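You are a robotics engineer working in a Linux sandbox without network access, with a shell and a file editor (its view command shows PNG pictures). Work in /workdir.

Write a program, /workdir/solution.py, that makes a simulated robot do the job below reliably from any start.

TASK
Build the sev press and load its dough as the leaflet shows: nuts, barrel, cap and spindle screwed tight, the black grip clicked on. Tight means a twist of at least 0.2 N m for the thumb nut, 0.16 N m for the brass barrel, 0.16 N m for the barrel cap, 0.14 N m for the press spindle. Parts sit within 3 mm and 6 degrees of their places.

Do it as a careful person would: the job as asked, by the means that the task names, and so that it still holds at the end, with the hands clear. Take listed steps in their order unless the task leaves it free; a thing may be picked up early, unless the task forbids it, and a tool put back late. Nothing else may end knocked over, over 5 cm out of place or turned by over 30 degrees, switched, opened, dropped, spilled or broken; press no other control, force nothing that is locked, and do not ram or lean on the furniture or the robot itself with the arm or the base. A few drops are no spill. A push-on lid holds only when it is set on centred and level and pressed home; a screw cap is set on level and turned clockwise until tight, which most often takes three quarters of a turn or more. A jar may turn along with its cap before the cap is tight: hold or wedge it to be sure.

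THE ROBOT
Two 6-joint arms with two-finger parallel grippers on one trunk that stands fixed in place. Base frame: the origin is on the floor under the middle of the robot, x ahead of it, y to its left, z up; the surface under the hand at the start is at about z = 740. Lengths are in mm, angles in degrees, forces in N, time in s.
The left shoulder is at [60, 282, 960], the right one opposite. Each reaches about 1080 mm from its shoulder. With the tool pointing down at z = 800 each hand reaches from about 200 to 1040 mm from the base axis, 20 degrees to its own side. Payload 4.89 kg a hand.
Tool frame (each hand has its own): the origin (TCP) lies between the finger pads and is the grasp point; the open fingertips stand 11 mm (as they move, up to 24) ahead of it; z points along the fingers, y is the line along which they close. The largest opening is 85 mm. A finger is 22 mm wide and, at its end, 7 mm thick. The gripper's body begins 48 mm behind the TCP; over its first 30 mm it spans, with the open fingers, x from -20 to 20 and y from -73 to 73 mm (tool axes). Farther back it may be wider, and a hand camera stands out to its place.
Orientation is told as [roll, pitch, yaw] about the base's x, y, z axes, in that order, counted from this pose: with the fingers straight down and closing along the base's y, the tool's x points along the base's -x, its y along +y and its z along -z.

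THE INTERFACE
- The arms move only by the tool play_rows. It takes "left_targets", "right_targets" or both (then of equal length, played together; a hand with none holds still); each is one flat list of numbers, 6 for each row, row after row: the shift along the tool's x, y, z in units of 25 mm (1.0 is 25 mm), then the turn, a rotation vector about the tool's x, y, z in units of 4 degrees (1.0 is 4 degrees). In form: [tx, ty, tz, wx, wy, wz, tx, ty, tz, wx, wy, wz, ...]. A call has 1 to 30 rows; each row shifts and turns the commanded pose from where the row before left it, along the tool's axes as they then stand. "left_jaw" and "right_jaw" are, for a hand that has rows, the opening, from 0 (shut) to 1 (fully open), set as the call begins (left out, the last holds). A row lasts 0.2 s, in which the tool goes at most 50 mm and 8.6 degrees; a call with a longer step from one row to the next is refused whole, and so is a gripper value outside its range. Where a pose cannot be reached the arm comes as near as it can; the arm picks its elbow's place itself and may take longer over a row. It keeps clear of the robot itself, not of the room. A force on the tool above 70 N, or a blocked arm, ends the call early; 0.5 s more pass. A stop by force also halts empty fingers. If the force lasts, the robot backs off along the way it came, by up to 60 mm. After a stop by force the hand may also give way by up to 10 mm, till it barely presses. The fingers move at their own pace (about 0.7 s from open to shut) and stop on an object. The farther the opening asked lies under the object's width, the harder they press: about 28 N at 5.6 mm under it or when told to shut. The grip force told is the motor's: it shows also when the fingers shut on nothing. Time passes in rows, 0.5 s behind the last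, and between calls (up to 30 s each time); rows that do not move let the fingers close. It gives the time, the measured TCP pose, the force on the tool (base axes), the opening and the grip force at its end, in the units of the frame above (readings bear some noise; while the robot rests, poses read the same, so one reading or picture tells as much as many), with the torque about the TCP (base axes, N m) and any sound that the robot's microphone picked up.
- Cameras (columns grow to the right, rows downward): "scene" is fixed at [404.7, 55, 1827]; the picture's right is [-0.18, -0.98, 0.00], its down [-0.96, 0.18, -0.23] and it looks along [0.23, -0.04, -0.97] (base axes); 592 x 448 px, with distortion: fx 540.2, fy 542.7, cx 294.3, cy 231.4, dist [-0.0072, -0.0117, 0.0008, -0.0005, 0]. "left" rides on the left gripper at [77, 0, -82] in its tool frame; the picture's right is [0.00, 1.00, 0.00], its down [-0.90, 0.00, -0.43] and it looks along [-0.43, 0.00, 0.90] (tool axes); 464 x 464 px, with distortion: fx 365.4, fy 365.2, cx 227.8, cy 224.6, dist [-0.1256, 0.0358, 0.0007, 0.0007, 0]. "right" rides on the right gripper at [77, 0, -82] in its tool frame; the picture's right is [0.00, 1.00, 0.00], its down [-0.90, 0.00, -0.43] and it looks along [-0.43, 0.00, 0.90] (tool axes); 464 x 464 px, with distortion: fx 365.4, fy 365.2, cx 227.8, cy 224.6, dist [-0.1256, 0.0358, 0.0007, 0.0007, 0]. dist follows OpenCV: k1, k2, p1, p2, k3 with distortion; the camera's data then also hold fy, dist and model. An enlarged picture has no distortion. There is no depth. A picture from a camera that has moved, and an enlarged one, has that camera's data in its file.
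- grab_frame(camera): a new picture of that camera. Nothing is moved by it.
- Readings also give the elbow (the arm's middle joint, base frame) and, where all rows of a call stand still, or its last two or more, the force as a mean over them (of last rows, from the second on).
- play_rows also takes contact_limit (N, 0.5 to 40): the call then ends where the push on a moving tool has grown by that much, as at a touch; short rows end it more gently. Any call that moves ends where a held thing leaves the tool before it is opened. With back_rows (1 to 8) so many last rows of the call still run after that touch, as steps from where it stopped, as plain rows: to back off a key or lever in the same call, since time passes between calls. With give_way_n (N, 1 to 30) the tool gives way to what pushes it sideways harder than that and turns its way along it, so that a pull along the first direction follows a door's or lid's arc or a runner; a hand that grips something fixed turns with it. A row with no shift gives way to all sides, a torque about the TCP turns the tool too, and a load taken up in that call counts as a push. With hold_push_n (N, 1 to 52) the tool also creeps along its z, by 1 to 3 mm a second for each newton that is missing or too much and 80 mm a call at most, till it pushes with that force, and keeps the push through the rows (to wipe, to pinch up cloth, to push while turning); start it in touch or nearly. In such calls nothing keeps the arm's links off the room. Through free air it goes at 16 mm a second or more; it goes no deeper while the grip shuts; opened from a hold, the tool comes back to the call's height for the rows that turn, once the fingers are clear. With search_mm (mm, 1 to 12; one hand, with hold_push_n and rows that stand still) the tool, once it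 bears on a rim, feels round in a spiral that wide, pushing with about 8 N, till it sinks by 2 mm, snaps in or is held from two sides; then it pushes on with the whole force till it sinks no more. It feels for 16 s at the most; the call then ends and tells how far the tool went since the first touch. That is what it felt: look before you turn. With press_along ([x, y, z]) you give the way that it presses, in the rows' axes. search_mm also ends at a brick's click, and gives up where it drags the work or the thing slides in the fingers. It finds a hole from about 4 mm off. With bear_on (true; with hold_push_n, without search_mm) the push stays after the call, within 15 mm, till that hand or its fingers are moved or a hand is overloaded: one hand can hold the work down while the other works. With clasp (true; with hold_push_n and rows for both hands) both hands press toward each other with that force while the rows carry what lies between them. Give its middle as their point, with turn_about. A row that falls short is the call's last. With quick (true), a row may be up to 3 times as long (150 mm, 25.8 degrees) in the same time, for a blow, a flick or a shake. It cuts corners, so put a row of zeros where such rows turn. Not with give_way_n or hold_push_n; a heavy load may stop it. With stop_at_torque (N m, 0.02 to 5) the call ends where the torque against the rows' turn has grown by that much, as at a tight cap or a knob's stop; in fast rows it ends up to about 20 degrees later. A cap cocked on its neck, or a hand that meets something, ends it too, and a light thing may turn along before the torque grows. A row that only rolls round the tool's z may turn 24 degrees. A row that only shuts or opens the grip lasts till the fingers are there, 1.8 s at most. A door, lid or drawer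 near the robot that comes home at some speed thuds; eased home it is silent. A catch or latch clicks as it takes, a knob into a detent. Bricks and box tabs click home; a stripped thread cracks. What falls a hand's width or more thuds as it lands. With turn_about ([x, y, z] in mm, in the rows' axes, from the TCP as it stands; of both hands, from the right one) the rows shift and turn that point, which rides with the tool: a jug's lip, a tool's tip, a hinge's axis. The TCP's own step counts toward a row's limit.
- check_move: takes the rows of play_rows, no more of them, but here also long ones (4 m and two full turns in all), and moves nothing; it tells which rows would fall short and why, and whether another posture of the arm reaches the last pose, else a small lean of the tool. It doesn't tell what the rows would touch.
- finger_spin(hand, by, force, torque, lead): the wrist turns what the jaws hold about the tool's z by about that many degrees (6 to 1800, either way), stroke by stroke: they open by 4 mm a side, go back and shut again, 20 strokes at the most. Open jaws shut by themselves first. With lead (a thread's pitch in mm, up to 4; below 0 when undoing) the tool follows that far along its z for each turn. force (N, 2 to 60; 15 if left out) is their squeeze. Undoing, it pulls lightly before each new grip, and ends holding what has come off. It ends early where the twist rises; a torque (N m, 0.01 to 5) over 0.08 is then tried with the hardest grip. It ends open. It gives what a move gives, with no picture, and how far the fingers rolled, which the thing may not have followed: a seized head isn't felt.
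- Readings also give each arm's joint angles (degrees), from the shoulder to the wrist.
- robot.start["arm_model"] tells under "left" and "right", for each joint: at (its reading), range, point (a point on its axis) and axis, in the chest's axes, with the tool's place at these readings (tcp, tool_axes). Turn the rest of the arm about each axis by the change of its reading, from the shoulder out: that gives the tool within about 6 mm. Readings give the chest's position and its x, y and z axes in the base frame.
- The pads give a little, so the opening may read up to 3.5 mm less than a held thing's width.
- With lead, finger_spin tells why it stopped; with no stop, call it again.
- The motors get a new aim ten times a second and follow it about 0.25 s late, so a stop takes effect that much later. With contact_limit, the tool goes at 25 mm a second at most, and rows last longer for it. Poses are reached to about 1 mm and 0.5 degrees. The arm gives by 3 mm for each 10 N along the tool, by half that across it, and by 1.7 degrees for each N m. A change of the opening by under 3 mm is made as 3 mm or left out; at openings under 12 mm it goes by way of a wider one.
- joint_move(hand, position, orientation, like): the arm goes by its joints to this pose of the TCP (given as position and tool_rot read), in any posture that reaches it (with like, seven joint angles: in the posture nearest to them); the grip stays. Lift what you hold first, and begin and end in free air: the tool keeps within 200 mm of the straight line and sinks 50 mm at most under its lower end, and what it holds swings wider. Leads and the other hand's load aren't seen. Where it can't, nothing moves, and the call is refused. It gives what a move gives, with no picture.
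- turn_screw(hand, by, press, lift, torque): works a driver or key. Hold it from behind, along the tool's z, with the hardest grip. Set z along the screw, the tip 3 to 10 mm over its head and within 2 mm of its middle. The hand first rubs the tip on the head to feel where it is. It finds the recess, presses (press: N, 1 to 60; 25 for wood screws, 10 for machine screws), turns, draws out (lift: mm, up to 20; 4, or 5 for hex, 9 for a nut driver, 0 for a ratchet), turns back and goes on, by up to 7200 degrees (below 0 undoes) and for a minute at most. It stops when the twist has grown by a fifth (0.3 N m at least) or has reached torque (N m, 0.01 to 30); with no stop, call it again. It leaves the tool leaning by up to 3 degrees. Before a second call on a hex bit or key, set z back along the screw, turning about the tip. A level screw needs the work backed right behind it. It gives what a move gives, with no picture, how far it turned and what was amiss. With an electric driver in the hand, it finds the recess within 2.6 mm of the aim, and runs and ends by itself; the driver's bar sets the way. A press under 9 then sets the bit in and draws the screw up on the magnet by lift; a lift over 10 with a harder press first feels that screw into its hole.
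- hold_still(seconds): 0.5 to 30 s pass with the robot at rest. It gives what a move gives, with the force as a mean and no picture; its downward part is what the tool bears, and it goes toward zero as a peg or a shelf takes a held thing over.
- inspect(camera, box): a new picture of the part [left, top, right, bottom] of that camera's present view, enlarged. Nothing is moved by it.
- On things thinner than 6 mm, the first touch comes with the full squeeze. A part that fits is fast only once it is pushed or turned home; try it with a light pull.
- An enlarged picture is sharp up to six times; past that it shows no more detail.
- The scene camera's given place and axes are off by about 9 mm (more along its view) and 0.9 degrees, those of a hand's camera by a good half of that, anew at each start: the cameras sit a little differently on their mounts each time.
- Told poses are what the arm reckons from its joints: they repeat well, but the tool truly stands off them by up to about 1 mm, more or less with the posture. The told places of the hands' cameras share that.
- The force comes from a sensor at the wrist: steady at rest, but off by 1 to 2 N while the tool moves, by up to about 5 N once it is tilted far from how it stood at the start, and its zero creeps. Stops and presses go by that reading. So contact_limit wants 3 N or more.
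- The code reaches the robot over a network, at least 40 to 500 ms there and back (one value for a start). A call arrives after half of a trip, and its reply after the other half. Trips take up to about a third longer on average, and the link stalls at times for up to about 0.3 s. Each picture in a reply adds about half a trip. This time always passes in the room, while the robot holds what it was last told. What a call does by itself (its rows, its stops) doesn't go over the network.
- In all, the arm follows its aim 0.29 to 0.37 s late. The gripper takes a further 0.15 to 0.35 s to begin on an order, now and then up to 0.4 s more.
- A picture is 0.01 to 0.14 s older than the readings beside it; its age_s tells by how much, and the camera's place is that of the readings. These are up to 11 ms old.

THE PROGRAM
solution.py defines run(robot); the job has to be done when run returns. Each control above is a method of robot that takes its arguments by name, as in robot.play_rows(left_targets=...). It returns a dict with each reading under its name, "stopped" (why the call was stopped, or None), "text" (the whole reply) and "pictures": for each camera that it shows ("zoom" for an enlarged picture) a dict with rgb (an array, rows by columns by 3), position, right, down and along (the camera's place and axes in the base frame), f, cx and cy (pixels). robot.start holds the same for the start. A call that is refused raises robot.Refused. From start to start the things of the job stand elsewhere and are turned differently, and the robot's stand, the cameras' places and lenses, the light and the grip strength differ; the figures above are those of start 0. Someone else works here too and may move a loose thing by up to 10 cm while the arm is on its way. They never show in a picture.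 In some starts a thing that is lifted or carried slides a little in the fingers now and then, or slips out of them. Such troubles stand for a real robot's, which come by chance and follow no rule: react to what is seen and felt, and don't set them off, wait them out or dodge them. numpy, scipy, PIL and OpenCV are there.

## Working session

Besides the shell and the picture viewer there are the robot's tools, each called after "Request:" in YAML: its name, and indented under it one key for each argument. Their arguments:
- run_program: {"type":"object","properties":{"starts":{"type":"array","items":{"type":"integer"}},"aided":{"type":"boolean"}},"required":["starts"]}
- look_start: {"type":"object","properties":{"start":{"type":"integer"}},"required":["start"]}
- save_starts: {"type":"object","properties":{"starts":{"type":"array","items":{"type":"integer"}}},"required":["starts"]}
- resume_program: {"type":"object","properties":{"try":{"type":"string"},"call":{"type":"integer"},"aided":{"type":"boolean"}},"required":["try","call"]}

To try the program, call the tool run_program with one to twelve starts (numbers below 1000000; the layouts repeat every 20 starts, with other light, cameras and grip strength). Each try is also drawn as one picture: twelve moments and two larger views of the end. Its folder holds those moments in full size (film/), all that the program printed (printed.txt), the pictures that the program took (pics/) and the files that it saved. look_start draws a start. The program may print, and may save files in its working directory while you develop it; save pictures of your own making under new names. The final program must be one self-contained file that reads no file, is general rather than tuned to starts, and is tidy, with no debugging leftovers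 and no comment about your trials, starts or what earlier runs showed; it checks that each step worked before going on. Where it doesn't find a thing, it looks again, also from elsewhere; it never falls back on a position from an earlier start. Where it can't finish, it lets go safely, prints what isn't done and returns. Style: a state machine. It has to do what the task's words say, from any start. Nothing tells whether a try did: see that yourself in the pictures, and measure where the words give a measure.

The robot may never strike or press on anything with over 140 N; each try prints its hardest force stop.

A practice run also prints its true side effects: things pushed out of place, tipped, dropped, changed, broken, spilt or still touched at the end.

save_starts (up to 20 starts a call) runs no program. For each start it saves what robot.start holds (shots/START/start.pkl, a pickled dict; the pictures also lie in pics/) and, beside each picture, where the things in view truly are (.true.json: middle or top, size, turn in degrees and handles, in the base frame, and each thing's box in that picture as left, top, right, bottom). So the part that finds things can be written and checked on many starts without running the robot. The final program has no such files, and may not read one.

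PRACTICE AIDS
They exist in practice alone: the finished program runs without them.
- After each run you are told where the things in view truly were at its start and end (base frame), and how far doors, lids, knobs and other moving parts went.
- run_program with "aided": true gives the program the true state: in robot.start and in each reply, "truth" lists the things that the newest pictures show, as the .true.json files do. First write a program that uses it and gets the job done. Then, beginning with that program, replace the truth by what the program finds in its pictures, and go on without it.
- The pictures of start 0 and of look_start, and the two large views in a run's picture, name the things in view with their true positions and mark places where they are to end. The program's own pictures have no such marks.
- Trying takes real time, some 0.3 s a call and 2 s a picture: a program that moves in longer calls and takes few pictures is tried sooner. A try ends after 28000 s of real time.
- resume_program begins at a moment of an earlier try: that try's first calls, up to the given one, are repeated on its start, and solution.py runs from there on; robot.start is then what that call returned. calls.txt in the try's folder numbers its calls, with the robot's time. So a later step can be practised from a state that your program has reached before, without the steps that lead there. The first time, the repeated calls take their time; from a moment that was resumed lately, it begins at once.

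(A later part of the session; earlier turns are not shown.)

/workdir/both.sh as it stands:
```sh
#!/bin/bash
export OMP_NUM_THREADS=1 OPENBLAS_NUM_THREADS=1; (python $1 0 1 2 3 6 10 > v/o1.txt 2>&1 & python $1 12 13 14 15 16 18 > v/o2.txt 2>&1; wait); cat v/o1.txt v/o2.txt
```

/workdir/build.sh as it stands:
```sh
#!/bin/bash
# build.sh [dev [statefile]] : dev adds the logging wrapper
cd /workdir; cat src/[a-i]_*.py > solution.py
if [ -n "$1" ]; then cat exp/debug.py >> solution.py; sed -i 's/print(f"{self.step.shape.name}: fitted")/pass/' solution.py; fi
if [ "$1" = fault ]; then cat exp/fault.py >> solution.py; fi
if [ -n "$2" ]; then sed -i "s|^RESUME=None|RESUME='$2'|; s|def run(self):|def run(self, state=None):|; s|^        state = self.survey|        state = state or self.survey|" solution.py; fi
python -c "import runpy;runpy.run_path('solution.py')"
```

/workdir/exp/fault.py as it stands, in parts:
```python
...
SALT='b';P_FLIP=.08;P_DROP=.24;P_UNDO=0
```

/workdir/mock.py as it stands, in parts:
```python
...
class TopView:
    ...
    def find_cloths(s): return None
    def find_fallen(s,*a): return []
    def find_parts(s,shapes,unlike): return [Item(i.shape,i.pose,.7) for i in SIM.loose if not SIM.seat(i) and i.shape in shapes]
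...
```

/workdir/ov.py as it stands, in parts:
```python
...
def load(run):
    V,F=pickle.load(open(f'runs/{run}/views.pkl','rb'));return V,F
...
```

```bash
cd /workdir; cat src/e_survey.py src/f_world.py; cat exp/debug.py exp/fault.py
```

```text
# ---------------------------------------------------------------- finding things

TABLE_HEIGHT = 740.0
CLEAR_SCORE = 0.5  # a find from afar that scores more is hardly ever wrong
SUNK = 6.0  # a fit that lies deeper than this under the ground is wrong


def in_the_way(items, point):
    """Those of the items that may hide a part at that point from a camera."""
    return [item for item in items if item.gap(point) < 70 and item.shape not in (BOARD, RAILS, LEAFLET, WALL)]


def attitudes(shape):
    """The ways a loose thing may rest, in groups from the likeliest to the rarest."""
    def leaning(tilts, step, yaws=(0,)):
        return [turn(EZ, side) @ turn(EY, tilt) @ turn(EZ, yaw)
                for tilt in tilts for side in range(0, 360, step) for yaw in yaws]

    if shape is SPINDLE:
        return [[np.eye(3)] + leaning((76, 90), 10)]
    if shape is CRADLE:
        return [leaning((0, 180), 360, range(0, 120, 6)), leaning((20, 160), 60, range(0, 120, 12))]
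    flat = leaning((0, 180), 360, range(0, shape.period or 1, 10))
    groups = [leaning((20,), 45), leaning((45, 160), 30), leaning((90,), 15)]
    return [flat, groups[0] + groups[2], groups[1]] if shape.can_lie else [flat, *groups]


def resting(shape, rotations, spot, ground):
    """Poses in these attitudes with the thing's middle over the spot and its lowest point on the ground."""
    return [Pose([*(spot - R @ shape.middle)[:2], ground - (shape.cloud @ R[2]).min()], R) for R in rotations]


def wobbles(pose, shape, tilt, first=0):
    """The pose leaning by that much to each side about the thing's middle."""
    middle = pose.apply(shape.middle)
    turns = [turn(heading(first + side), tilt) for side in range(0, 360, 60)]
    return [Pose(middle - R @ pose.R @ shape.middle, R @ pose.R) for R in turns]


def polish(item, views, convincing, ground, occluders=(), cell=1.0):
    """Fits again from poses round the item's, for as long as that gives a better fit."""
    shape, tilts = item.shape, [4, 9, 16]
    for attempt in range(7):
        if item.score > convincing or not tilts:
            break
        tilt = tilts.pop(0)
        guesses = wobbles(item.pose, shape, tilt, 23 * attempt)
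        guesses += [item.pose @ Pose(R=turn(EZ, yaw)) for yaw in range(4, shape.period, 4)]
        starts = search(shape, views, guesses, shift_grid(5, 6, cell), cell, occluders)[:4]
        rivals = [fit(shape, views, pose, occluders=occluders) for _, pose in starts]
        rivals.append(fit(shape, views, item.pose, (tilt / 4, tilt / 5, 1, 0.7, 0.5, 0.3, 0.3), occluders=occluders))
        rival = max(rivals, key=lambda rival: rival.support)
        if rival.support > item.support + 3 and rival.lowest > ground - SUNK:
            item, tilts = rival, [4, 9, 16]
    return item


def identify(shape, views, spot, radius, ground, convincing, occluders=(), starts=3, cell=1.3):
    """The pose of a thing that rests near the spot, on or a little over the ground at that height."""
    best = Item(shape, Pose(spot), 0.0, -np.inf)
    for group in attitudes(shape):
        guesses = resting(shape, group, spot, ground + 7)
        found = search(shape, views, guesses, shift_grid(radius, 9, cell), cell, occluders)[:starts]
        guesses = [guess for _, pose in found[:3] for guess in wobbles(pose, shape, 9)]
        for _, start in found + search(shape, views, guesses, shift_grid(6, 6, cell), cell, occluders)[:starts]:
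            item = fit(shape, views, start, (2, 1.5, 1, 0.7, 0.5, 0.3), occluders=occluders)
            if item.support > best.support and item.lowest > ground - SUNK:
                best = item
        if best.score > convincing:
            break
    return best


def convincing_score(shape):
    """What a good fit scores in close views; some outlines show less clearly than others."""
    return 0.62 if shape in (CRADLE, SPINDLE, DOUGH) else 0.7


def recognise(item, views, ground, occluders):
    """The exact pose, from close views, of a part that is known roughly."""
    shape, convincing = item.shape, convincing_score(item.shape)
    ground = ground if item.lowest < ground + 22 else item.lowest - 7
    flat = resting(shape, attitudes(shape)[0], item.middle, ground)
    rivals = [best_fit(shape, views, [item.pose], shift_grid(6, 6, 1.0), occluders=occluders),
              best_fit(shape, views, flat, shift_grid(6, 0, 1.0), occluders=occluders),
              identify(shape, views, item.middle, 14, ground, convincing, occluders, 8)]
    best = max(rivals, key=lambda rival: (rival.lowest > ground - SUNK, rival.support))
    return polish(best, views, convincing, ground, occluders)


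class TopView:
    """The table seen from straight above, put together from several views. Bare table has colour 1."""
    CELL = 2.0

    def __init__(self, views):
        self.views, self.known = views, []
        xs, ys = np.arange(290, 1010, self.CELL), np.arange(-600, 720, self.CELL)
        self.points = np.stack(np.broadcast_arrays(xs[:, None], ys, TABLE_HEIGHT + 12), -1)
        self.shown = np.zeros((len(views), *self.points.shape[:2]), bool)
        self.edges = np.zeros((len(views), 3, *self.points.shape[:2]), np.float16)
        layers = np.full((len(views), *self.points.shape), np.inf, np.float32)
        for view, layer, shown, edges in zip(views, layers, self.shown, self.edges):
            pixels = view.project(self.points).astype(np.float32)
            shown |= ((pixels > 0) & (pixels < view.size)).all(-1)
            shown[shown] = view.shows(self.points[shown])
            shown &= cv2.erode(shown.astype(np.uint8), np.ones((11, 11))) > 0
            image = cv2.remap(view.image, pixels, None, cv2.INTER_LINEAR)
            edges[:], colours = edge_tensor(image, shown), image[shown]
            low, high = np.percentile(colours.sum(1), (55, 90))
            layer[shown] = colours / np.median(colours[(colours.sum(1) >= low) & (colours.sum(1) <= high)], axis=0)
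        self.unexplained = self.shown.copy()
        self.free = self.shown.any(0)
        layers.sort(0)
        count = self.shown.sum(0)[None, ..., None]
        median = sum(np.take_along_axis(layers, (count - k) // 2, 0)[0] for k in (0, 1)) / 2
        red, green, blue = np.moveaxis(np.where(self.free[..., None], median, 1), -1, 0)
        self.light = (red + green + blue) / 3
        self.maps = {"gold": np.clip((green - blue - 0.07) / 0.12, 0, 1),
                     "red": np.clip((red - green - 0.17) / 0.1, 0, 1) * (green - blue < 0.1),
                     "blue": np.clip((blue - red - 0.15) / 0.1, 0, 1)}
        self.plain = 1 - np.max(list(self.maps.values()), axis=0)
        self.maps["wood"] = np.clip((0.88 - self.light) / 0.1, 0, 1) * (red > blue) * self.plain
        self.on_board = np.zeros_like(self.free)

    def views_of(self, point, count=4):
        """The nearest views that show that point."""
        shown = [view for view in self.views if view.shows(np.array([point]), 20)[0]]
        return sorted(shown, key=lambda view: np.linalg.norm(view.camera.p - point))[:count]

    def hull(self, points, margin):
        """The cells within the margin of the points' hull."""
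        cells = np.clip((points[:, :2] - self.points[0, 0, :2]) / self.CELL, -2000, 2000)
        corners = cv2.convexHull(np.round(cells[:, ::-1]).astype(np.int32))
        mask = cv2.fillConvexPoly(np.zeros(self.free.shape, np.uint8), corners, 1)
        cv2.polylines(mask, [corners], True, 1, round(2 * margin / self.CELL))
        return mask > 0

    def explain(self, item):
        """Takes a known thing out of each view. A board stays, as things lie on it."""
        self.known.append(item)
        if item.shape is BOARD:
            self.on_board |= self.hull(item.cloud, 1)
            return
        for view, unexplained in zip(self.views, self.unexplained):
            eye = view.camera.p
            for cloud in item.shape.clouds:
                rays = item.pose.apply(cloud) - eye
                reach = (eye[2] - self.points[0, 0, 2]) / np.maximum(-rays[:, 2:], 10)
                unexplained &= ~self.hull(eye + reach * rays, 4)

    def colour_map(self, colour, radius=20.0):
        """How much each cell looks like a thing of that colour that is not known yet."""
        votes = self.unexplained.sum(0)
        if colour == "pale":  # pale things show only by edges that face all ways
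            edges = sum(edges * np.float32(edges[0] * shown) for edges, shown in zip(self.edges, self.unexplained))
            edges = edges / np.maximum(votes, 2)
            strength, cosine, sine = (cv2.GaussianBlur(m * self.plain, (0, 0), radius / 5) for m in edges)
            looks = 3 * np.maximum(strength - 1.15 * np.hypot(cosine, sine), 0)
        elif colour == "black":
            wood = np.median(self.light[self.on_board & self.free]) if (self.on_board & self.free).any() else 1.0
            level = np.where(self.on_board, wood, 1.0)
            ground = level * cv2.medianBlur(np.clip(self.light / level * 128, 0, 255).astype(np.uint8), 51) / 128
            looks = np.clip((0.85 - self.light / ground) / 0.15, 0, 1) * self.plain
        else:
            looks = self.maps[colour]
        return (looks * self.free * (2 * votes > self.shown.sum(0))).astype(np.float32)

    def peaks(self, colour, radius, count, corners=False):
        """The middles of the patches that most look like a disc, or a square, of that colour."""
        reach = int((radius + 14) * (1.3 if corners else 1) / self.CELL)
        x, y = np.mgrid[-reach:reach + 1, -reach:reach + 1] * self.CELL
        sizes = [np.hypot(x, y)]
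        if corners:
            sizes = [np.maximum(abs(x * c + y * s), abs(y * c - x * s)) for c, s, _ in map(heading, range(-20, 21, 5))]
        looks, response = self.colour_map(colour, radius), 0
        for size in sizes:
            patch, ring = size < radius, (size > radius + 6) & (size < radius + 14)
            kernel = (patch / patch.sum() - 0.8 * ring / ring.sum()).astype(np.float32)
            response = np.maximum(response, cv2.filter2D(looks, -1, kernel, borderType=cv2.BORDER_CONSTANT))
        for _ in range(count):
            best = np.unravel_index(response.argmax(), response.shape)
            if response[best] < 0.02:
                return
            if self.views_of(self.points[best]):
                yield self.points[best]
            apart = 2 * radius if corners else radius + 12
            response[np.linalg.norm(self.points - self.points[best], axis=-1) < apart] = 0

    def find_press(self, shape, last=None):
        """The press as far as it is built: where it was last seen, or else wherever its base shows."""
        level = (20, 20, 8, 1, 1, 30)
        if last and self.views_of(last.p):
            press = best_fit(shape, self.views_of(last.p), [last], shift_grid(8, 0, 1.0), 1.5, leeway=level)
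            if press.score > 0.4:
                return press
        for spot in self.peaks("red", 78, 1):
            guesses = [Pose([*spot[:2], TABLE_HEIGHT + up], turn(EZ, yaw))
                       for yaw in range(0, shape.period, 6) for up in (-8, 0, 8)]
            press = best_fit(shape, self.views_of(spot, 1), guesses, shift_grid(20, 0, 1.0), 1.5, leeway=level)
            if press.score > 0.35:
                return press
        raise Setback("the press base is not in sight")

    def find_furniture(self):
        """The boards with what is fixed on them, and the leaflet behind them."""
        boards, fittings = [], []
        for spot in self.peaks("wood", 133, 2, corners=True):
            views = self.views_of(spot)
            guesses = [Pose([*spot[:2], TABLE_HEIGHT], turn(EZ, yaw)) for yaw in range(-20, 21, 2)]
            board = best_fit(BOARD, views, guesses, shift_grid(20, 0, 2), 2.5, 2, spreads=(4, 3, 2, 1, 1),
                             leeway=(20, 20, 0.1, 0.05, 0.05, 30))
            if board.score > 0.25:
                boards.append(board)
                options = [(*search(shape, views, [board.pose], shift_grid(3, 0, 1))[0], shape)
                           for shape in (HOLDER, RAILS)]
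                _, pose, shape = max(options, key=lambda option: option[0])
                fittings.append(Item(shape, pose))
        if not boards:
            return []
        foot = np.mean([board.pose.p for board in boards], axis=0) + 158 * EX
        guesses = [Pose(foot, turn(EZ, yaw) @ turn(EY, 30)) for yaw in range(-8, 9, 2)]
        views = self.views_of(foot + 150 * EY, 2) + self.views_of(foot - 150 * EY, 2)
        leaflet = search(LEAFLET, views, guesses, shift_grid(24, 0, 2), 2.0, boards)[0][1]
        return boards + fittings + [Item(LEAFLET, leaflet), Item(WALL, Pose(foot + 185 * EX))]

    def find_cloths(self):
        coloured = (np.maximum(self.colour_map("gold"), self.colour_map("blue")) > 0.5).astype(np.uint8)
        _, labels, sizes, _ = cv2.connectedComponentsWithStats(cv2.morphologyEx(coloured, cv2.MORPH_OPEN,
                                                                                np.ones((3, 3))))
        border = cv2.erode(self.free.astype(np.uint8), np.ones((5, 5)), borderValue=0) == 0
        least = np.where(np.isin(labels, labels[border]), 1500, 8000)
        cloths = (labels > 0) & (sizes[labels, cv2.CC_STAT_AREA] * self.CELL ** 2 > least) & ~self.on_board
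        heaps = Heaps(self, cloths)
        self.free &= heaps.field > 14
        return heaps

    def likely_spots(self, shape):
        """Where on the table the colours suggest a part of that shape."""
        radius = {"pale": shape.reach, "red": 34}.get(shape.colour, shape.solids[0].radius)
        spots = list(self.peaks(shape.colour, min(radius, 38), 6))
        if shape is SPINDLE:
            spots = [item.pose.apply(HOLDER.core) for item in self.known if item.shape is HOLDER] + spots
        return [np.array([*spot[:2], TABLE_HEIGHT]) for spot in spots]

    def find_near(self, shape, spot, radius, mistaken):
        """A part of that shape that rests near the spot, or None. It scores less where finds have proved wrong."""
        views, near = self.views_of(spot + 12 * EZ), in_the_way(self.known, spot)
        if len(views) < 2:
            return None
        item = identify(shape, views, spot, radius, spot[2], 0.62, near)
        item.score -= 0.17 * sum(other.shape is shape and np.linalg.norm(item.middle - other.middle) < 22
                                 for other in mistaken)
        taken = any(item.overlaps(other) for other in near if other.shape is not HOLDER)
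        return item if item.score > 0.3 and not taken else None

    def find_part(self, shape, mistaken):
        """Searches the likely spots, and then more widely round them, till it has a clear find."""
        best, most = None, 0.3
        for width, (rank, spot) in itertools.product((1, 2), enumerate(self.likely_spots(shape))):
            item = self.find_near(shape, spot, width * (8 + 0.5 * shape.reach), mistaken)
            if item and item.score - 0.025 * rank > most:
                best, most = item, item.score - 0.025 * rank
< truncated lines 265-313 >


class World:
    """What is known of the things on the table."""

    def __init__(self):
        self.press = Item(BASE, Pose())  # all that is built so far, as one thing
        self.built = [(BASE, np.zeros(3))]  # each of its parts, and where that sits in the base's frame
        self.loose, self.furniture, self.cloths = [], [], None

    @property
    def fitted(self):
        return [Item(shape, self.press.pose @ Pose(at)) for shape, at in self.built]

    @property
    def things(self):
        return self.fitted + self.loose + self.furniture

    def set_built(self, built):
        self.built = built
        solids = [solid.shifted(offset) for part, offset in self.built for solid in part.solids]
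        self.press = Item(Shape("press", "red", solids, 3.0, 360), self.press.pose)

    def around(self, part):
        return in_the_way([item for item in self.things if item is not part], part.middle)

    def is_on_press(self, part):
        return np.linalg.norm((part.middle - self.press.pose.p)[:2]) < BASE.radius

    def ground_under(self, part):
        """The height of the board that the part lies wholly on, or else of the table."""
        shadow = part.cloud * [1, 1, 0] + (TABLE_HEIGHT + 1) * EZ
        on_board = any(item.shape is BOARD and item.distance(shadow).max() < 0 for item in self.furniture)
        return TABLE_HEIGHT + BOARD.height * on_board

    def gap(self, points, radii, but=None, floor=TABLE_HEIGHT):
        """The least distance from these balls to anything, up to a little over FREE_AIR."""
        least = min((points[:, 2] - radii).min() - floor, 2 * FREE_AIR)
        if self.cloths:
            least = min(least, max((self.cloths.distance(points) - radii).min(), 1.0))
        for item in self.things:
            close = item.gap(points) - radii < least
            if item is not but and close.any():
                least = min(least, (item.distance(points[close]) - radii[close]).min())
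        return least

    def clearance(self, arm, poses, opening, load=None, but=None, floor=TABLE_HEIGHT):
        """How near the hand comes to anything at these poses; negative also if one is out of reach."""
        postures = [arm.posture(pose) for pose in poses]
        if min(posture.margin for posture in postures) < 0:
            return -100.0
        balls = hand_balls(round(opening))
        if load is not None:
            points = load.cloud[::3]
            balls = np.vstack([balls, np.c_[points, np.zeros(len(points))]])
        points = [pose.apply(balls[:, :3]) for pose in poses] + [posture.joints for posture in postures]
        radii = np.r_[np.tile(balls[:, 3], len(poses)), [JOINT_RADIUS] * 2 * len(poses)]
        return self.gap(np.vstack(points), radii, but, floor)

    def route(self, arm, start, goal, opening, shift):
        """Poses that lead to the goal: straight if that is free, else up, across and down."""
        def clearance(a, b):
            far = np.linalg.norm((b.p - a.p)[:2]) > 115
            return self.clearance(arm, [a] + arm.line(a, b, 14), opening, arm.load,
                                  floor=OVER_ALL_PARTS if far else TABLE_HEIGHT)

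        def raised(pose, height, drawn_in, upright):
            inward = unit((arm.column - pose.p) * [1, 1, 0]) * drawn_in
            R = swing(pose.axis, -EZ) @ pose.R if upright else pose.R
            return Pose([*(pose.p + inward)[:2], max(height, pose.p[2])], R)

        if clearance(start, goal) >= FREE_AIR:
            return arm.line(start, goal, shift)
        leaving, arriving = (min(clearance(pose, pose), FREE_AIR) - 3 for pose in (start, goal))
        for upright, drawn_in in itertools.product((False, True), (0, 25, 60, 110)):
            for height in np.arange(min(start.p[2], goal.p[2]) + 15, TABLE_HEIGHT + 400, 20):
                up, down = (raised(pose, height, drawn_in, upright) for pose in (start, goal))
                if (clearance(up, down) >= FREE_AIR and clearance(start, up) >= leaving
                        and clearance(down, goal) >= max(arriving, -5)):
                    corners = start, up, down, goal
                    legs = [arm.line(a, b, shift) for a, b in zip(corners, corners[1:]) if not a.near(b, 0.01, 0.01)]
                    return [pose for leg in legs for pose in leg + leg[-1:]]  # a pause keeps each corner sharp
        raise Setback("there is no free way for the hand")

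    def travel(self, arm, goal, opening=None):
        """Goes to the goal by a free way."""
        poses = self.route(arm, arm.pose, goal, max(arm.opening, opening or 0), 36 if arm.load else ROW_SHIFT)
        stopped = arm.follow(poses, opening)
        if stopped:
            raise Setback(f"a move was stopped ({stopped})")
        if not arm.pose.near(goal, 8, 4):
            arm.missed.append(goal)
            raise Setback("the arm does not get there")

    def viewpoints(self, arm, point, height, spins):
        """Poses above the point from which the camera sees it, at as many of these spins as are free."""
        best = []
        outward = unit((point - arm.column) * [1, 1, 0])
        for lift, drawn_in, lean in ((0, 0, 0), (30, 0, 0), (0, 25, 12), (40, 35, 12), (70, 50, 20), (110, 70, 25)):
            pose = Pose(point + (height + lift) * EZ - drawn_in * outward,
                        turn(np.cross(outward, EZ), lean) @ TOOL_DOWN)
            poses = [arm.spun(pose, spin) for spin in spins]
            poses = [pose for pose in poses if arm.posture(pose).margin > 8
                     and self.clearance(arm, [pose], FULL_OPENING, floor=OVER_ALL_PARTS) >= FREE_AIR]
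            if len(poses) == len(spins):
                return poses
            best = max(best, poses, key=len)
        if not best:
            raise Setback("there is no place to look from")
        return best

    def free_spots(self, arms, radius):
        """Places on the bare table that both hands reach, with that much room; the handiest first."""
        spots = np.array([(x, y, TABLE_HEIGHT + 5) for x in range(380, 700, 20) for y in range(-300, 460, 20)])
        obstacles = self.things + ([self.cloths] if self.cloths else [])
        room = np.min([thing.distance(spots) for thing in obstacles], axis=0) - radius
        merit = np.minimum(room, 80) - 0.25 * np.linalg.norm(spots - self.press.pose.p, axis=1)
        return [spots[k] - 5 * EZ for k in np.argsort(-merit) if room[k] > 25
                and all(arm.posture(Pose(spots[k] + 120 * EZ, TOOL_DOWN)).margin > 30 for arm in arms)]


# ---- development only
import pickle,time,traceback
RESUME=None
World.add_to_press=lambda s,shape,at:s.set_built(s.built+[(shape,at)])
class Spy:
    def __init__(s,robot):
        s.robot,s.start,s.Refused,s.n,s.t,s.T=robot,robot.start,robot.Refused,0,0,{}
        s.f=open('log.txt','w',buffering=1)
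    def log(s,*a): print(*a,file=s.f)
    def __getattr__(s,name):
        def call(**k):
            try: r=getattr(s.robot,name)(**k)
            except s.Refused as e: s.log('   REFUSED',name,e);raise
            s.n+=1;s.t=r.get('t',s.t)
            if name=='play_rows':
                for h in('left','right'):
                    if h+'_targets' in k:
                        o={a:b for a,b in k.items() if 'targets' not in a and a not in('turn_about','press_along')}
                        o=' '.join(f"{a.split('_')[0] if 'jaw' not in a else 'jaw'}={b*85 if 'jaw' in a else b:.3g}" for a,b in o.items())
                        s.log(f"   {s.n} t{s.t} {h[0]} n{len(k[h+'_targets'])//6} {o} p{r[h+'_position']} r{r[h+'_tool_rot']} F{r[h+'_ft_force']} T{r[h+'_ft_torque']} w{r[h+'_gripper_width']} g{r[h+'_gripper_force']}",('STOP '+r['stopped'][:110]) if r['stopped'] else '',r.get('heard',''),r['text'][:260].replace('\n',' ') if 'search_mm' in k else '')
            if name=='finger_spin': s.log(f'   {s.n} t{s.t} spin',k,r['text'].replace('\n',' ')[:900])
            for t in r.get('truth') or []: s.T[t['name'],tuple(t['centre'])]=t
            if name=='inspect': s.last=r.get('truth')
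            return r
        return call
def brief(it): return f"{it.shape.name} sc{it.score:.2f} su{it.support:.0f} p{it.pose.p.round(1).tolist()} tilt{it.pose.tilt:.1f} yaw{bearing(it.pose.R[:,0]):.1f}"
VIEWS={};FITS=[]
def patch(spy,job):
    G=globals();depth=[0]
    vi=View.__init__
    def init(self,picture,arm):
        vi(self,picture,arm);self.n=spy.n
        VIEWS[spy.n]=dict(p=self.told.p,R=self.told.R,f=self.f,c=self.centre+.5,h=arm.name,tp=self.tool.p,tR=self.tool.R,w=arm.opening,mount=arm.mount.copy(),truth=spy.last)
    View.__init__=init
    def spyfit(name):
        f=G[name]
        def g(*a,**k):
            import sys
            who=sys._getframe(1).f_code.co_name;depth[0]+=1
            try: r=f(*a,**k)
            finally: depth[0]-=1
            if depth[0]==0 and hasattr(Job,who) or name=='calibrate':
                it=r[1] if name=='calibrate' else r;vs=a[0] if name=='calibrate' else a[1]
                tr=[t for t in (VIEWS[vs[-1].n]['truth'] or []) if it.shape.name.split()[-1] in t['name'] and np.linalg.norm(it.middle-t['centre'])<40]
                spy.log(f'  > {who}.{name} v{[v.n for v in vs]}',brief(it),*[f"TRUE {t['centre']} tilt{t['tilt']} z{t['foot_top_z']}" for t in tr])
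                FITS.append((who,name,[v.n for v in vs],it.shape.name,it.pose.p,it.pose.R,it.score,[(sh.name,at) for sh,at in job.world.built],(job.world.press.pose.p,job.world.press.pose.R)))
            return r
        G[name]=g
    for n in('fit','best_fit','recognise','calibrate'): spyfit(n)
    pg=G['plan_grasp']
    def plan(world,arm,item,*a):
        g=pg(world,arm,item,*a)
        spy.log('  > grasp',g and f"tool{180-(g.pose@g.hold.inverse()).tilt:.0f} lean{180-g.hold.tilt:.0f} {g.band} pad{g.hold.apply(g.band.height*EZ).round(1)} open{g.opening:.0f}");return g
    G['plan_grasp']=plan
    def wrapstate(name):
        f=getattr(Job,name)
        def g(self,*a):
            spy.log(f"# {name} {self.step.shape.name if self.steps else ''} call{spy.n} t{spy.t}")
            if name in('locate','fit_part') and self.visits[getattr(self,name)]==1:
                pickle.dump(dump(self,name),open(f'state{spy.n}.pkl','wb'))
            try: return f(self,*a)
            except Setback as e: spy.log('  SETBACK',e);raise
            finally:
                if name=='survey': spy.log('  found',*['\n    '+brief(i) for i in self.world.loose+self.world.furniture])
        g.__name__=name;setattr(Job,name,g)
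    for n in 'survey search_press locate pick set_down fit_part start_thread screw click try_grip check next_step look_back recover finish give_up'.split():
        if hasattr(Job,n): wrapstate(n)
ALL={s.name:s for s in globals().values() if isinstance(s,Shape)}
def dump(job,state):
    w=job.world;I=lambda i:i and (i.shape.name,i.pose.p,i.pose.R,i.score)
    return dict(state=state,built=[(s.name,a) for s,a in w.built],press=(w.press.pose.p,w.press.pose.R),loose=[I(i) for i in w.loose],furniture=[I(i) for i in w.furniture],
      cloths=vars(w.cloths),left=len(job.steps),arm=job.arm.name,parked=[a.name for a in job.parked],mounts=[a.mount for a in job.arms],load=I(job.arm.load),
      start={k:job.robot.start[k] for k in('arm_model','chest position')},lens={a.name:{**a.lens,'rgb':np.zeros((464,464,0))} for a in job.arms},readings={k:v for k,v in job.arm.readings.items() if k!='pictures'})
def run(robot):
    spy=Spy(robot);state=None
    if RESUME:
        D=pickle.load(open(RESUME,'rb'));spy.n=int(RESUME.split('state')[-1][:-4])
        spy.start={**D['readings'],**robot.start,**D['start'],'pictures':D['lens']}
    job=Job(spy);patch(spy,job)
    if 'faults' in globals() and not RESUME: faults(spy,job)
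    if RESUME:
        I=lambda t:t and Item(ALL[t[0]],Pose(t[1],t[2]),t[3]);w=job.world
        w.press.pose=Pose(*D['press'])
        for n,a in D['built'][1:]: w.add_to_press(ALL[n],a)
        w.loose,w.furniture=list(map(I,D['loose'])),list(map(I,D['furniture']));w.cloths=Heaps.__new__(Heaps);vars(w.cloths).update(D['cloths'])
        job.steps=job.steps[-D['left']:];A={a.name:a for a in job.arms};job.arm=A[D['arm']];job.parked={A[n] for n in D['parked']};job.calibrated=True
        for a,m in zip(job.arms,D['mounts']): a.mount=m
        job.arm.load=I(D['load']);state=getattr(job,D['state'])
    try: job.run(state) if state else job.run()
    except Exception: print(traceback.format_exc(limit=-3));spy.log(traceback.format_exc())
    finally: pickle.dump((VIEWS,FITS),open('views.pkl','wb'));print('time',spy.t,'calls',spy.n)


# ---- development only: faults
import random
def faults(spy,job):
    G=globals();rng=random.Random(str(spy.start['left_position'])+str(spy.start['pictures']['left']['f'])+SALT)
    todo={}
    for k,st in enumerate(STEPS):
        f=[]
        if st.shape in(DISH,CRADLE,DIE,CAP,GRIP) and rng.random()<P_FLIP*(.5 if st.shape is DISH else 1): f.append('flip')
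        if rng.random()<P_DROP*(.6 if st.shape in(SLEEVE,NUT) else 1 if k<8 else 1.4): f.append('drop')
        if st.thread and rng.random()<P_UNDO: f.append('undo')
        todo[st]=f
    print('faults',[(s.shape.name.split()[-1],f) for s,f in todo.items() if f])
    cg=Job.choose_grasp;rt=G['resting_tilts']
    def choose_grasp(self):
        if 'flip' in todo[self.step] and self.part.pose.tilt<20:
            todo[self.step].remove('flip');G['FLIPPING']=True
            w,arm=self.world,self.arm;spots=w.free_spots(self.arms,self.part.shape.reach)
            g=plan_grasp(w,arm,self.part,108,70,lambda load,band:plan_setting_down(w,arm,spots,load,band.width,108,2.5))
            if g:
                spy.log('  FAULT flip');G['resting_tilts']=lambda s:[108];return g,self.set_down
            G['FLIPPING']=False
        return cg(self)
    Job.choose_grasp=choose_grasp
    sv=Job.survey
    def survey(self):
        G['FLIPPING']=False;G['resting_tilts']=rt;return sv(self)
    Job.survey=survey
    tv=World.travel
    def travel(self,arm,goal,opening=None):
        if arm.load and 'drop' in todo[job.step] and not G.get('FLIPPING'):
            todo[job.step].remove('drop');poses=self.route(arm,arm.pose,goal,arm.opening,36)
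            near=[i for i,p in enumerate(poses) if np.linalg.norm((p.p-goal.p)[:2])<90];k=rng.choice(near+near[-1:]*2)+1;spy.log(f'  FAULT drop at {k}/{len(poses)}')
            arm.follow(poses[:k]);arm.play([STILL],arm.opening+9);arm.set_jaws(DOUGH_OPENING if job.step.shape is DOUGH else 0)
            raise Setback('injected drop')
        return tv(self,arm,goal,opening)
    World.travel=travel
    ns=Job.next_step
    def next_step(self):
        if 'undo' in todo[self.step]:
            todo[self.step].remove('undo');spy.log('  FAULT undo')
            self.fast=False;self.part=Item(self.step.shape,Pose(self.seat_foot(self.step.home)));self.world.loose.append(self.part);self.at=None
            return self.locate
        return ns(self)
    Job.next_step=next_step
SALT='b';P_FLIP=.08;P_DROP=.24;P_UNDO=0
```

```bash
cd /workdir; sed -i 's/def find_fallen(s,\*a): return \[\]/def find_fallen(s,*a): return None/; s/for n in .survey locate pick/for n in '"'"'survey search_press locate pick/' mock.py; grep -n "search_press\|find_fallen" mock.py; cat data.py | head -20; awk 'length>120{print FILENAME": "FNR}' src/*.py; time ./both.sh "mock.py" | grep -c "is built"; grep -v "is built" v/o1.txt v/o2.txt | cut -c1-200 | head -60
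```

```text
164:    def find_fallen(s,*a): return None
176:for n in 'survey search_press locate pick set_down fit_part start_thread screw click try_grip check look_back recover finish give_up'.split(): wrapstate(n)
exec(open('dev.py').read())
def unpack(d,mount=None):
    a=FakeArm(dict(h=d['h'],p=d['tp'],R=d['tR']),mount,d['w'])
    return View(dict(rgb=d['rgb'],position=d['p'],right=d['R'][:,0],down=d['R'][:,1],along=d['R'][:,2],f=d['f'],cx=d['c'][0],cy=d['c'][1]),a)
def data(s):
    return pickle.load(open(sorted(glob.glob(f'runs/*_start{s}/data.pkl'))[-1],'rb'))
def true_base(s):
    b=[t for t in truth(s) if t['name']=='press base'][0]
    return Pose([*b['centre'][:2],740],turn(EZ,b['yaw']))
LAYOUTS=[0,1,2,3,6,10,12,13,14,15,16,18]
LOOSE=[DISH,SLEEVE,SLEEVE,SLEEVE,CRADLE,NUT,NUT,NUT,DIE,BARREL,DOUGH,PISTON,CAP,SPINDLE,GRIP]
def mounts(s):
    f=f'v/mount{s}.pkl'
    if not os.path.exists(f):
        D=data(s);pickle.dump({h:calibrate([unpack(d) for d in D['cal',h]],true_base(s))[0] for h in('left','right')},open(f,'wb'))
    return pickle.load(open(f,'rb'))
def survey(s):
    M=mounts(s);return [unpack(d,M[d['h']]) for d in data(s)['survey']]
def true_middle(t):
    c=np.array(t['centre'])
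12
v/o1.txt:== layout 0
v/o1.txt:   catch dish t80: survey locate pick/l fit_part check
v/o1.txt:   cradle t197: locate [tilt10 tool10 lean0 w68 h5 open82] pick/l fit_part check
v/o1.txt:   thumb nut t501: locate [tilt90 tool40 lean50 w25.8 h9.5 open40] pick/l set_down locate pick/l fit_part start_thread screw check
v/o1.txt:   press spindle t778: locate [tilt78 tool18 lean60 w25.4 h51.5 open39] pick/r fit_part start_thread check screw check
v/o1.txt:   finish | sim 819s calls 497 real 17s
v/o1.txt:== layout 1
v/o1.txt:   catch dish t77: survey locate pick/l fit_part check
v/o1.txt:   thumb nut t497: locate [tilt90 tool50 lean40 w25.8 h9.5 open40] pick/l set_down locate pick/r fit_part start_thread screw check
v/o1.txt:   brass barrel t601: locate [tilt16 tool9 lean10 w49.4 h48 open63] pick/r set_down locate pick/l fit_part start_thread screw check
v/o1.txt:   dough roll t670: locate pick/r set_down locate pick/l fit_part check
v/o1.txt:      !! press spindle in board [849.  -8. 779.] pick
v/o1.txt:   press spindle t868: locate [tilt79 tool1 lean80 w25.4 h51.5 open39] pick/r set_down locate [tilt79 tool29 lean50 w25.4 h51.5 open39] pick/l fit_part start_thread check screw check
v/o1.txt:   finish | sim 909s calls 546 real 19s
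v/o1.txt:== layout 2
v/o1.txt:   catch dish t80: survey locate pick/l fit_part check
v/o1.txt:   cradle t195: locate [tilt9 tool9 lean0 w68 h5 open82] pick/l fit_part check
v/o1.txt:   steel die t506: locate [tilt19 tool19 lean0 w48.8 h9.5 open63] pick/r fit_part check
v/o1.txt:      !! press spindle in spindle holder [719. -45. 820.] pick
v/o1.txt:   finish | sim 789s calls 478 real 11s
v/o1.txt:== layout 3
v/o1.txt:   catch dish t80: survey locate pick/l fit_part check
v/o1.txt:   cradle t195: locate [tilt7 tool7 lean0 w68 h5 open82] pick/l fit_part check
v/o1.txt:   steel die t505: locate [tilt20 tool20 lean0 w48.8 h9.5 open63] pick/r fit_part check
v/o1.txt:   press spindle t756: locate [tilt80 tool41 lean40 w25.4 h51.5 open39] pick/r fit_part start_thread check screw check
v/o1.txt:   finish | sim 800s calls 484 real 13s
v/o1.txt:== layout 6
v/o1.txt:   catch dish t80: survey locate pick/l fit_part check
v/o1.txt:   leg sleeve t172: locate [tilt90 tool40 lean50 w18 h33 open32] pick/l(4s) fit_part check
v/o1.txt:   dough roll t627: locate pick/r set_down locate pick/l fit_part check
v/o1.txt:   press spindle t803: locate [tilt80 tool20 lean60 w25.4 h51.5 open39] pick/l fit_part start_thread check screw check
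v/o1.txt:   finish | sim 844s calls 504 real 21s
v/o1.txt:== layout 10
v/o1.txt:   catch dish t79: survey locate pick/l fit_part check
v/o1.txt:   cradle t192: locate [tilt8 tool8 lean0 w68 h5 open82] pick/l fit_part check
v/o1.txt:   dough roll t620: locate [tilt90 tool40 lean50 w38 h30 open52] pick/r set_down locate pick/l fit_part check
v/o1.txt:   white piston t652: locate [tilt161 tool19 lean0 w41 h16.5 open55] pick/r fit_part check
v/o1.txt:   press spindle t792: locate [tilt79 tool39 lean40 w25.4 h51.5 open39] pick/r fit_part start_thread check screw check
v/o1.txt:   finish | sim 839s calls 505 real 14s
v/o2.txt:== layout 12
v/o2.txt:   catch dish t79: survey locate pick/l fit_part check
v/o2.txt:   cradle t193: locate [tilt7 tool7 lean0 w68 h5 open82] pick/l fit_part check
v/o2.txt:   steel die t504: locate [tilt19 tool19 lean0 w48.8 h9.5 open63] pick/r fit_part check
v/o2.txt:      !! press spindle in spindle holder [719. -95. 820.] pick
v/o2.txt:   finish | sim 788s calls 479 real 16s
v/o2.txt:== layout 13
v/o2.txt:   catch dish t80: survey locate pick/l fit_part check
v/o2.txt:   cradle t197: locate [tilt7 tool7 lean0 w68 h5 open82] pick/l fit_part check
v/o2.txt:      !! press spindle in board [ 726. -176.  776.] pick
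v/o2.txt:   press spindle t754: locate [tilt79 tool39 lean40 w10 h63.5 open24] pick/r fit_part start_thread check screw check
v/o2.txt:   black hand grip t793: locate [tilt29 tool19 lean10 w55 h19 open69] pick/r fit_part click check
v/o2.txt:   finish | sim 797s calls 483 real 16s
v/o2.txt:== layout 14
v/o2.txt:   catch dish t79: survey locate pick/l fit_part check
v/o2.txt:   cradle t193: locate [tilt7 tool7 lean0 w68 h5 open82] pick/l fit_part check
v/o2.txt:   steel die t504: locate [tilt18 tool18 lean0 w48.8 h9.5 open63] pick/r fit_part check
v/o2.txt:   brass barrel t555: locate [tilt14 tool14 lean0 w49.4 h48 open63] pick/r fit_part start_thread screw check
v/o2.txt:   white piston t618: locate [tilt24 tool24 lean0 w41 h16.5 open55] pick/r fit_part check
v/o2.txt:   press spindle t758: locate [tilt95 tool35 lean60 w25.4 h51.5 open39] pick/r fit_part start_thread check screw check
v/o2.txt:   finish | sim 801s calls 484 real 17s
real	1m40.151s
user	3m14.149s
sys	0m0.484s
```

```bash
cd /workdir; (time ./both.sh "mock.py -k") 2>&1 | grep -c "is built"; grep -i "not done\|Traceback" v/o1.txt v/o2.txt; ls runs/032_start174 runs/032_start174/pics | head -20; for s in 173 174; do cat runs/032_start$s/pics/000_left.json | head -c 900; echo; done; cat inner.py
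```

```text
12
runs/032_start174:
calls.txt
film
film.png
pics
printed.txt
solution.py

runs/032_start174/pics:
000_left.json
000_left.png
000_right.json
000_right.png
000_scene.json
000_scene.png
002_zoom.json
002_zoom.png
003_zoom.json
003_zoom.png
005_zoom.json
{"position": [459.9, 165.4, 1067.1], "right": [-0.0012, 1.0, -0.0011], "down": [0.9021, 0.0016, 0.4317], "along": [0.4317, -0.0004, -0.9021], "f": 365.4, "cx": 227.8, "cy": 224.6, "fy": 365.2, "dist": [-0.1256, 0.0358, 0.0007, 0.0007, 0], "model": "radial", "age_s": 0.025}
{"position": [596.6, 273.6, 1156.7], "right": [0.0004, 1.0, -0.0009], "down": [0.9028, 0.0, 0.43], "along": [0.43, -0.001, -0.9028], "f": 365.4, "cx": 227.8, "cy": 224.6, "fy": 365.2, "dist": [-0.1256, 0.0358, 0.0007, 0.0007, 0], "model": "radial", "age_s": 0.108}
# for clean-build runs: the last check pictures of die, dough and piston, and the end view
exec(open('fin.py').read())
import sys
rows=[]
for a in sys.argv[1:]:
    run,x,y=a.split(':');axis=np.array([float(x),float(y)]);P=pics(run);best={}
    for n,f in P.items():
        if n+1 not in P: continue
        j=json.load(open(f[:-3]+'json'));W,H=Image.open(f).size
        ray=np.array(j['along'])+np.array(j['right'])*(W/2-j['cx'])/j['f']+np.array(j['down'])*(H/2-j['cy'])/j['f'];p=np.array(j['position'])
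        for name,z,dz in (('die',808,156),('dough',824,186),('piston',854,162)):
            t=(z-p[2])/ray[2];hit=p+t*ray
            if np.linalg.norm(hit[:2]-axis)<14 and abs(p[2]-z-dz)<8 and j['f']>500: best[name]=(n,f)
    row=[]
    for name in ('die','dough','piston'):
        im=np.array(Image.open(best[name][1]).convert('RGB').resize((200,200))) if name in best else np.zeros((200,200,3),np.uint8)
        im=(np.sqrt(im/255.)*255).astype(np.uint8)
        row.append(tag(im,f"{run[9:]} {name} {best.get(name,[''])[0]}"))
    e=np.array(Image.open(sorted(glob.glob(f'runs/{run}/film/*'))[-1]).convert('RGB'))[60:300,200:480]
    row.append(cv2.resize(e,(233,200)));rows.append(np.hstack(row))
grid(rows,2,'v/a.png')
```

```bash
cd /workdir; python inner.py 032_start172:615:105 032_start173:676:2 032_start175:708:113 032_start176:700:129 032_start177:704:32 032_start178:657:95 032_start179:737:-40 032_start180:743:37 032_start181:753:145; cat runs/032_start174/printed.txt; cat runs/032_start173/printed.txt; grep -n "position" runs/032_start174/calls.txt | head -3; head -c 600 runs/032_start174/calls.txt; python - <<'E'
import json
for s in (173,174,153,154):
    import glob
    g=glob.glob(f'runs/*_start{s}/pics/000_left.json')
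    for f in g: print(f,json.load(open(f))['position'], json.load(open(f))['age_s'])
E
```

```text
catch dish: fitted
leg sleeve: fitted
leg sleeve: fitted
leg sleeve: fitted
cradle: fitted
thumb nut: fitted
thumb nut: fitted
thumb nut: fitted
steel die: it is not where it was seen
steel die: it is not where it was seen
steel die: fitted
brass barrel: fitted
dough roll: the fingers did not close on it
dough roll: it is not where it was seen
dough roll: it is not where it was seen
dough roll: it is not where it was seen
dough roll: it is not where it was seen
Not done: dough roll, white piston, barrel cap, press spindle, black hand grip
catch dish: fitted
leg sleeve: fitted
leg sleeve: fitted
leg sleeve: fitted
cradle: fitted
thumb nut: fitted
thumb nut: fitted
thumb nut: fitted
steel die: fitted
brass barrel: fitted
dough roll: fitted
white piston: fitted
barrel cap: fitted
press spindle: the fingers did not close on it
press spindle: it is not where it was seen
press spindle: it is not where it was seen
press spindle: there is no way to take it
press spindle: it is not where it was seen
press spindle: it is not where it was seen
press spindle: fitted
black hand grip: fitted
The press is built and loaded.
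1 1.9 s play_rows
2 2.0 s inspect
3 2.1 s inspect
4 3.5 s play_rows
5 3.6 s inspect
6 3.7 s inspect
7 5.0 s play_rows
8 5.1 s inspect
9 5.2 s inspect
10 6.6 s play_rows
11 6.7 s inspect
12 6.8 s inspect
13 8.9 s play_rows
14 9.0 s inspect
15 9.1 s inspect
16 11.3 s play_rows
17 11.4 s inspect
18 11.5 s inspect
19 12.9 s play_rows
20 12.9 s inspect
21 13.1 s inspect
22 14.4 s play_rows
23 14.5 s inspect
24 14.6 s inspect
25 22.1 s play_rows
26 22.1 s inspect
27 23.9 s play_rows
28 24.0 s inspect
29 25.7 s play_rows
30 25.8 s inspect
31 28.0 s play_rows
32 28.0 s inspect
33 30.4 s play_rows
34 3runs/032_start173/pics/000_left.json [459.9, 165.4, 1067.1] 0.025
runs/032_start174/pics/000_left.json [596.6, 273.6, 1156.7] 0.108
runs/030_start154/pics/000_left.json [463.9, 150.0, 1111.5] 0.049
```

View /workdir/v/a.png

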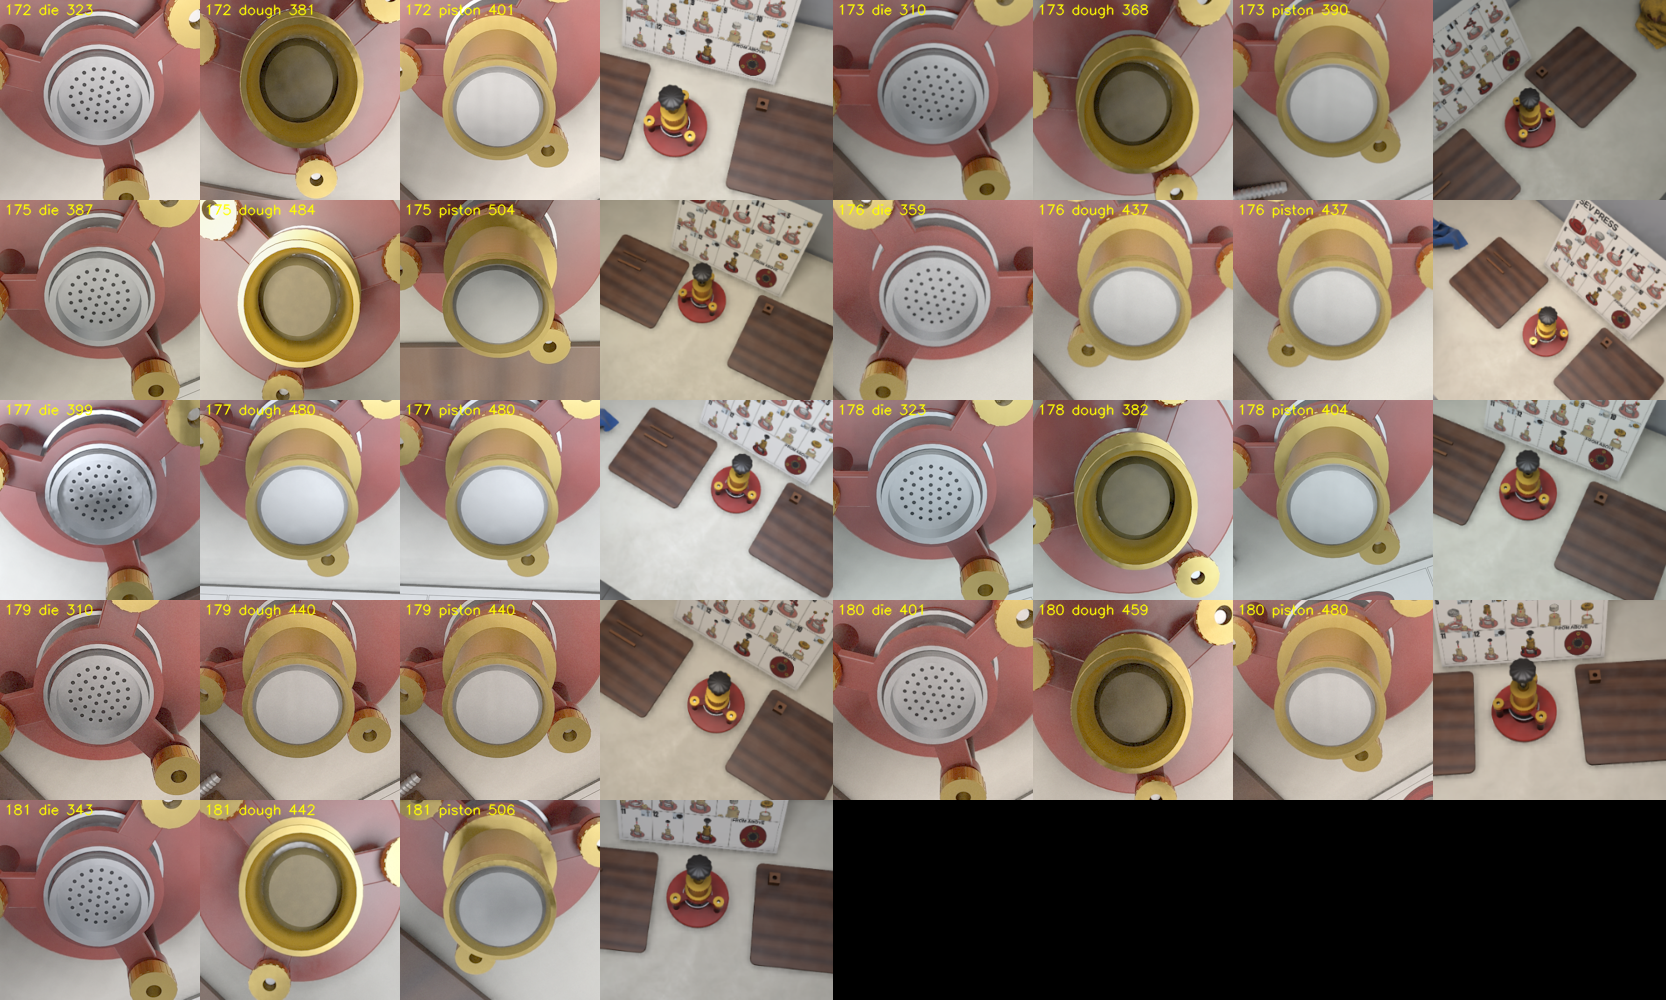

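```bash
cd /workdir; python - <<'E'
s=open('inner.py').read()
s=s.replace("if np.linalg.norm(hit[:2]-axis)<14 and abs(p[2]-z-dz)<8 and j['f']>500: best[name]=(n,f)",
"steep=np.hypot(*ray[:2])/abs(ray[2])<.25\n            if np.linalg.norm(hit[:2]-axis)<14 and abs(p[2]-z-dz)<(25 if steep else 8) and j['f']>500 and steep==(name=='dough'): best[name]=(n,f)")
open('inner.py','w').write(s)
s=open('exp/fault.py').read()
s=s.replace("        todo[st]=f\n","        if min(np.linalg.norm(np.array(spy.start['pictures']['left']['position'])-p) for p in PLAIN)<.5: f=[]\n        todo[st]=f\n")
s=s.replace("SALT='b';","PLAIN=[[459.9,165.4,1067.1],[596.6,273.6,1156.7]];SALT='c';")
open('exp/fault.py','w').write(s)
E
python inner.py 032_start176:700:129 032_start177:704:32 032_start179:737:-40 032_start178:657:95; ./build.sh fault; tail -3 solution.py | cut -c1-150
```

```text
        return ns(self)
    Job.next_step=next_step
PLAIN=[[459.9,165.4,1067.1],[596.6,273.6,1156.7]];SALT='c';P_FLIP=.08;P_DROP=.24;P_UNDO=0
```

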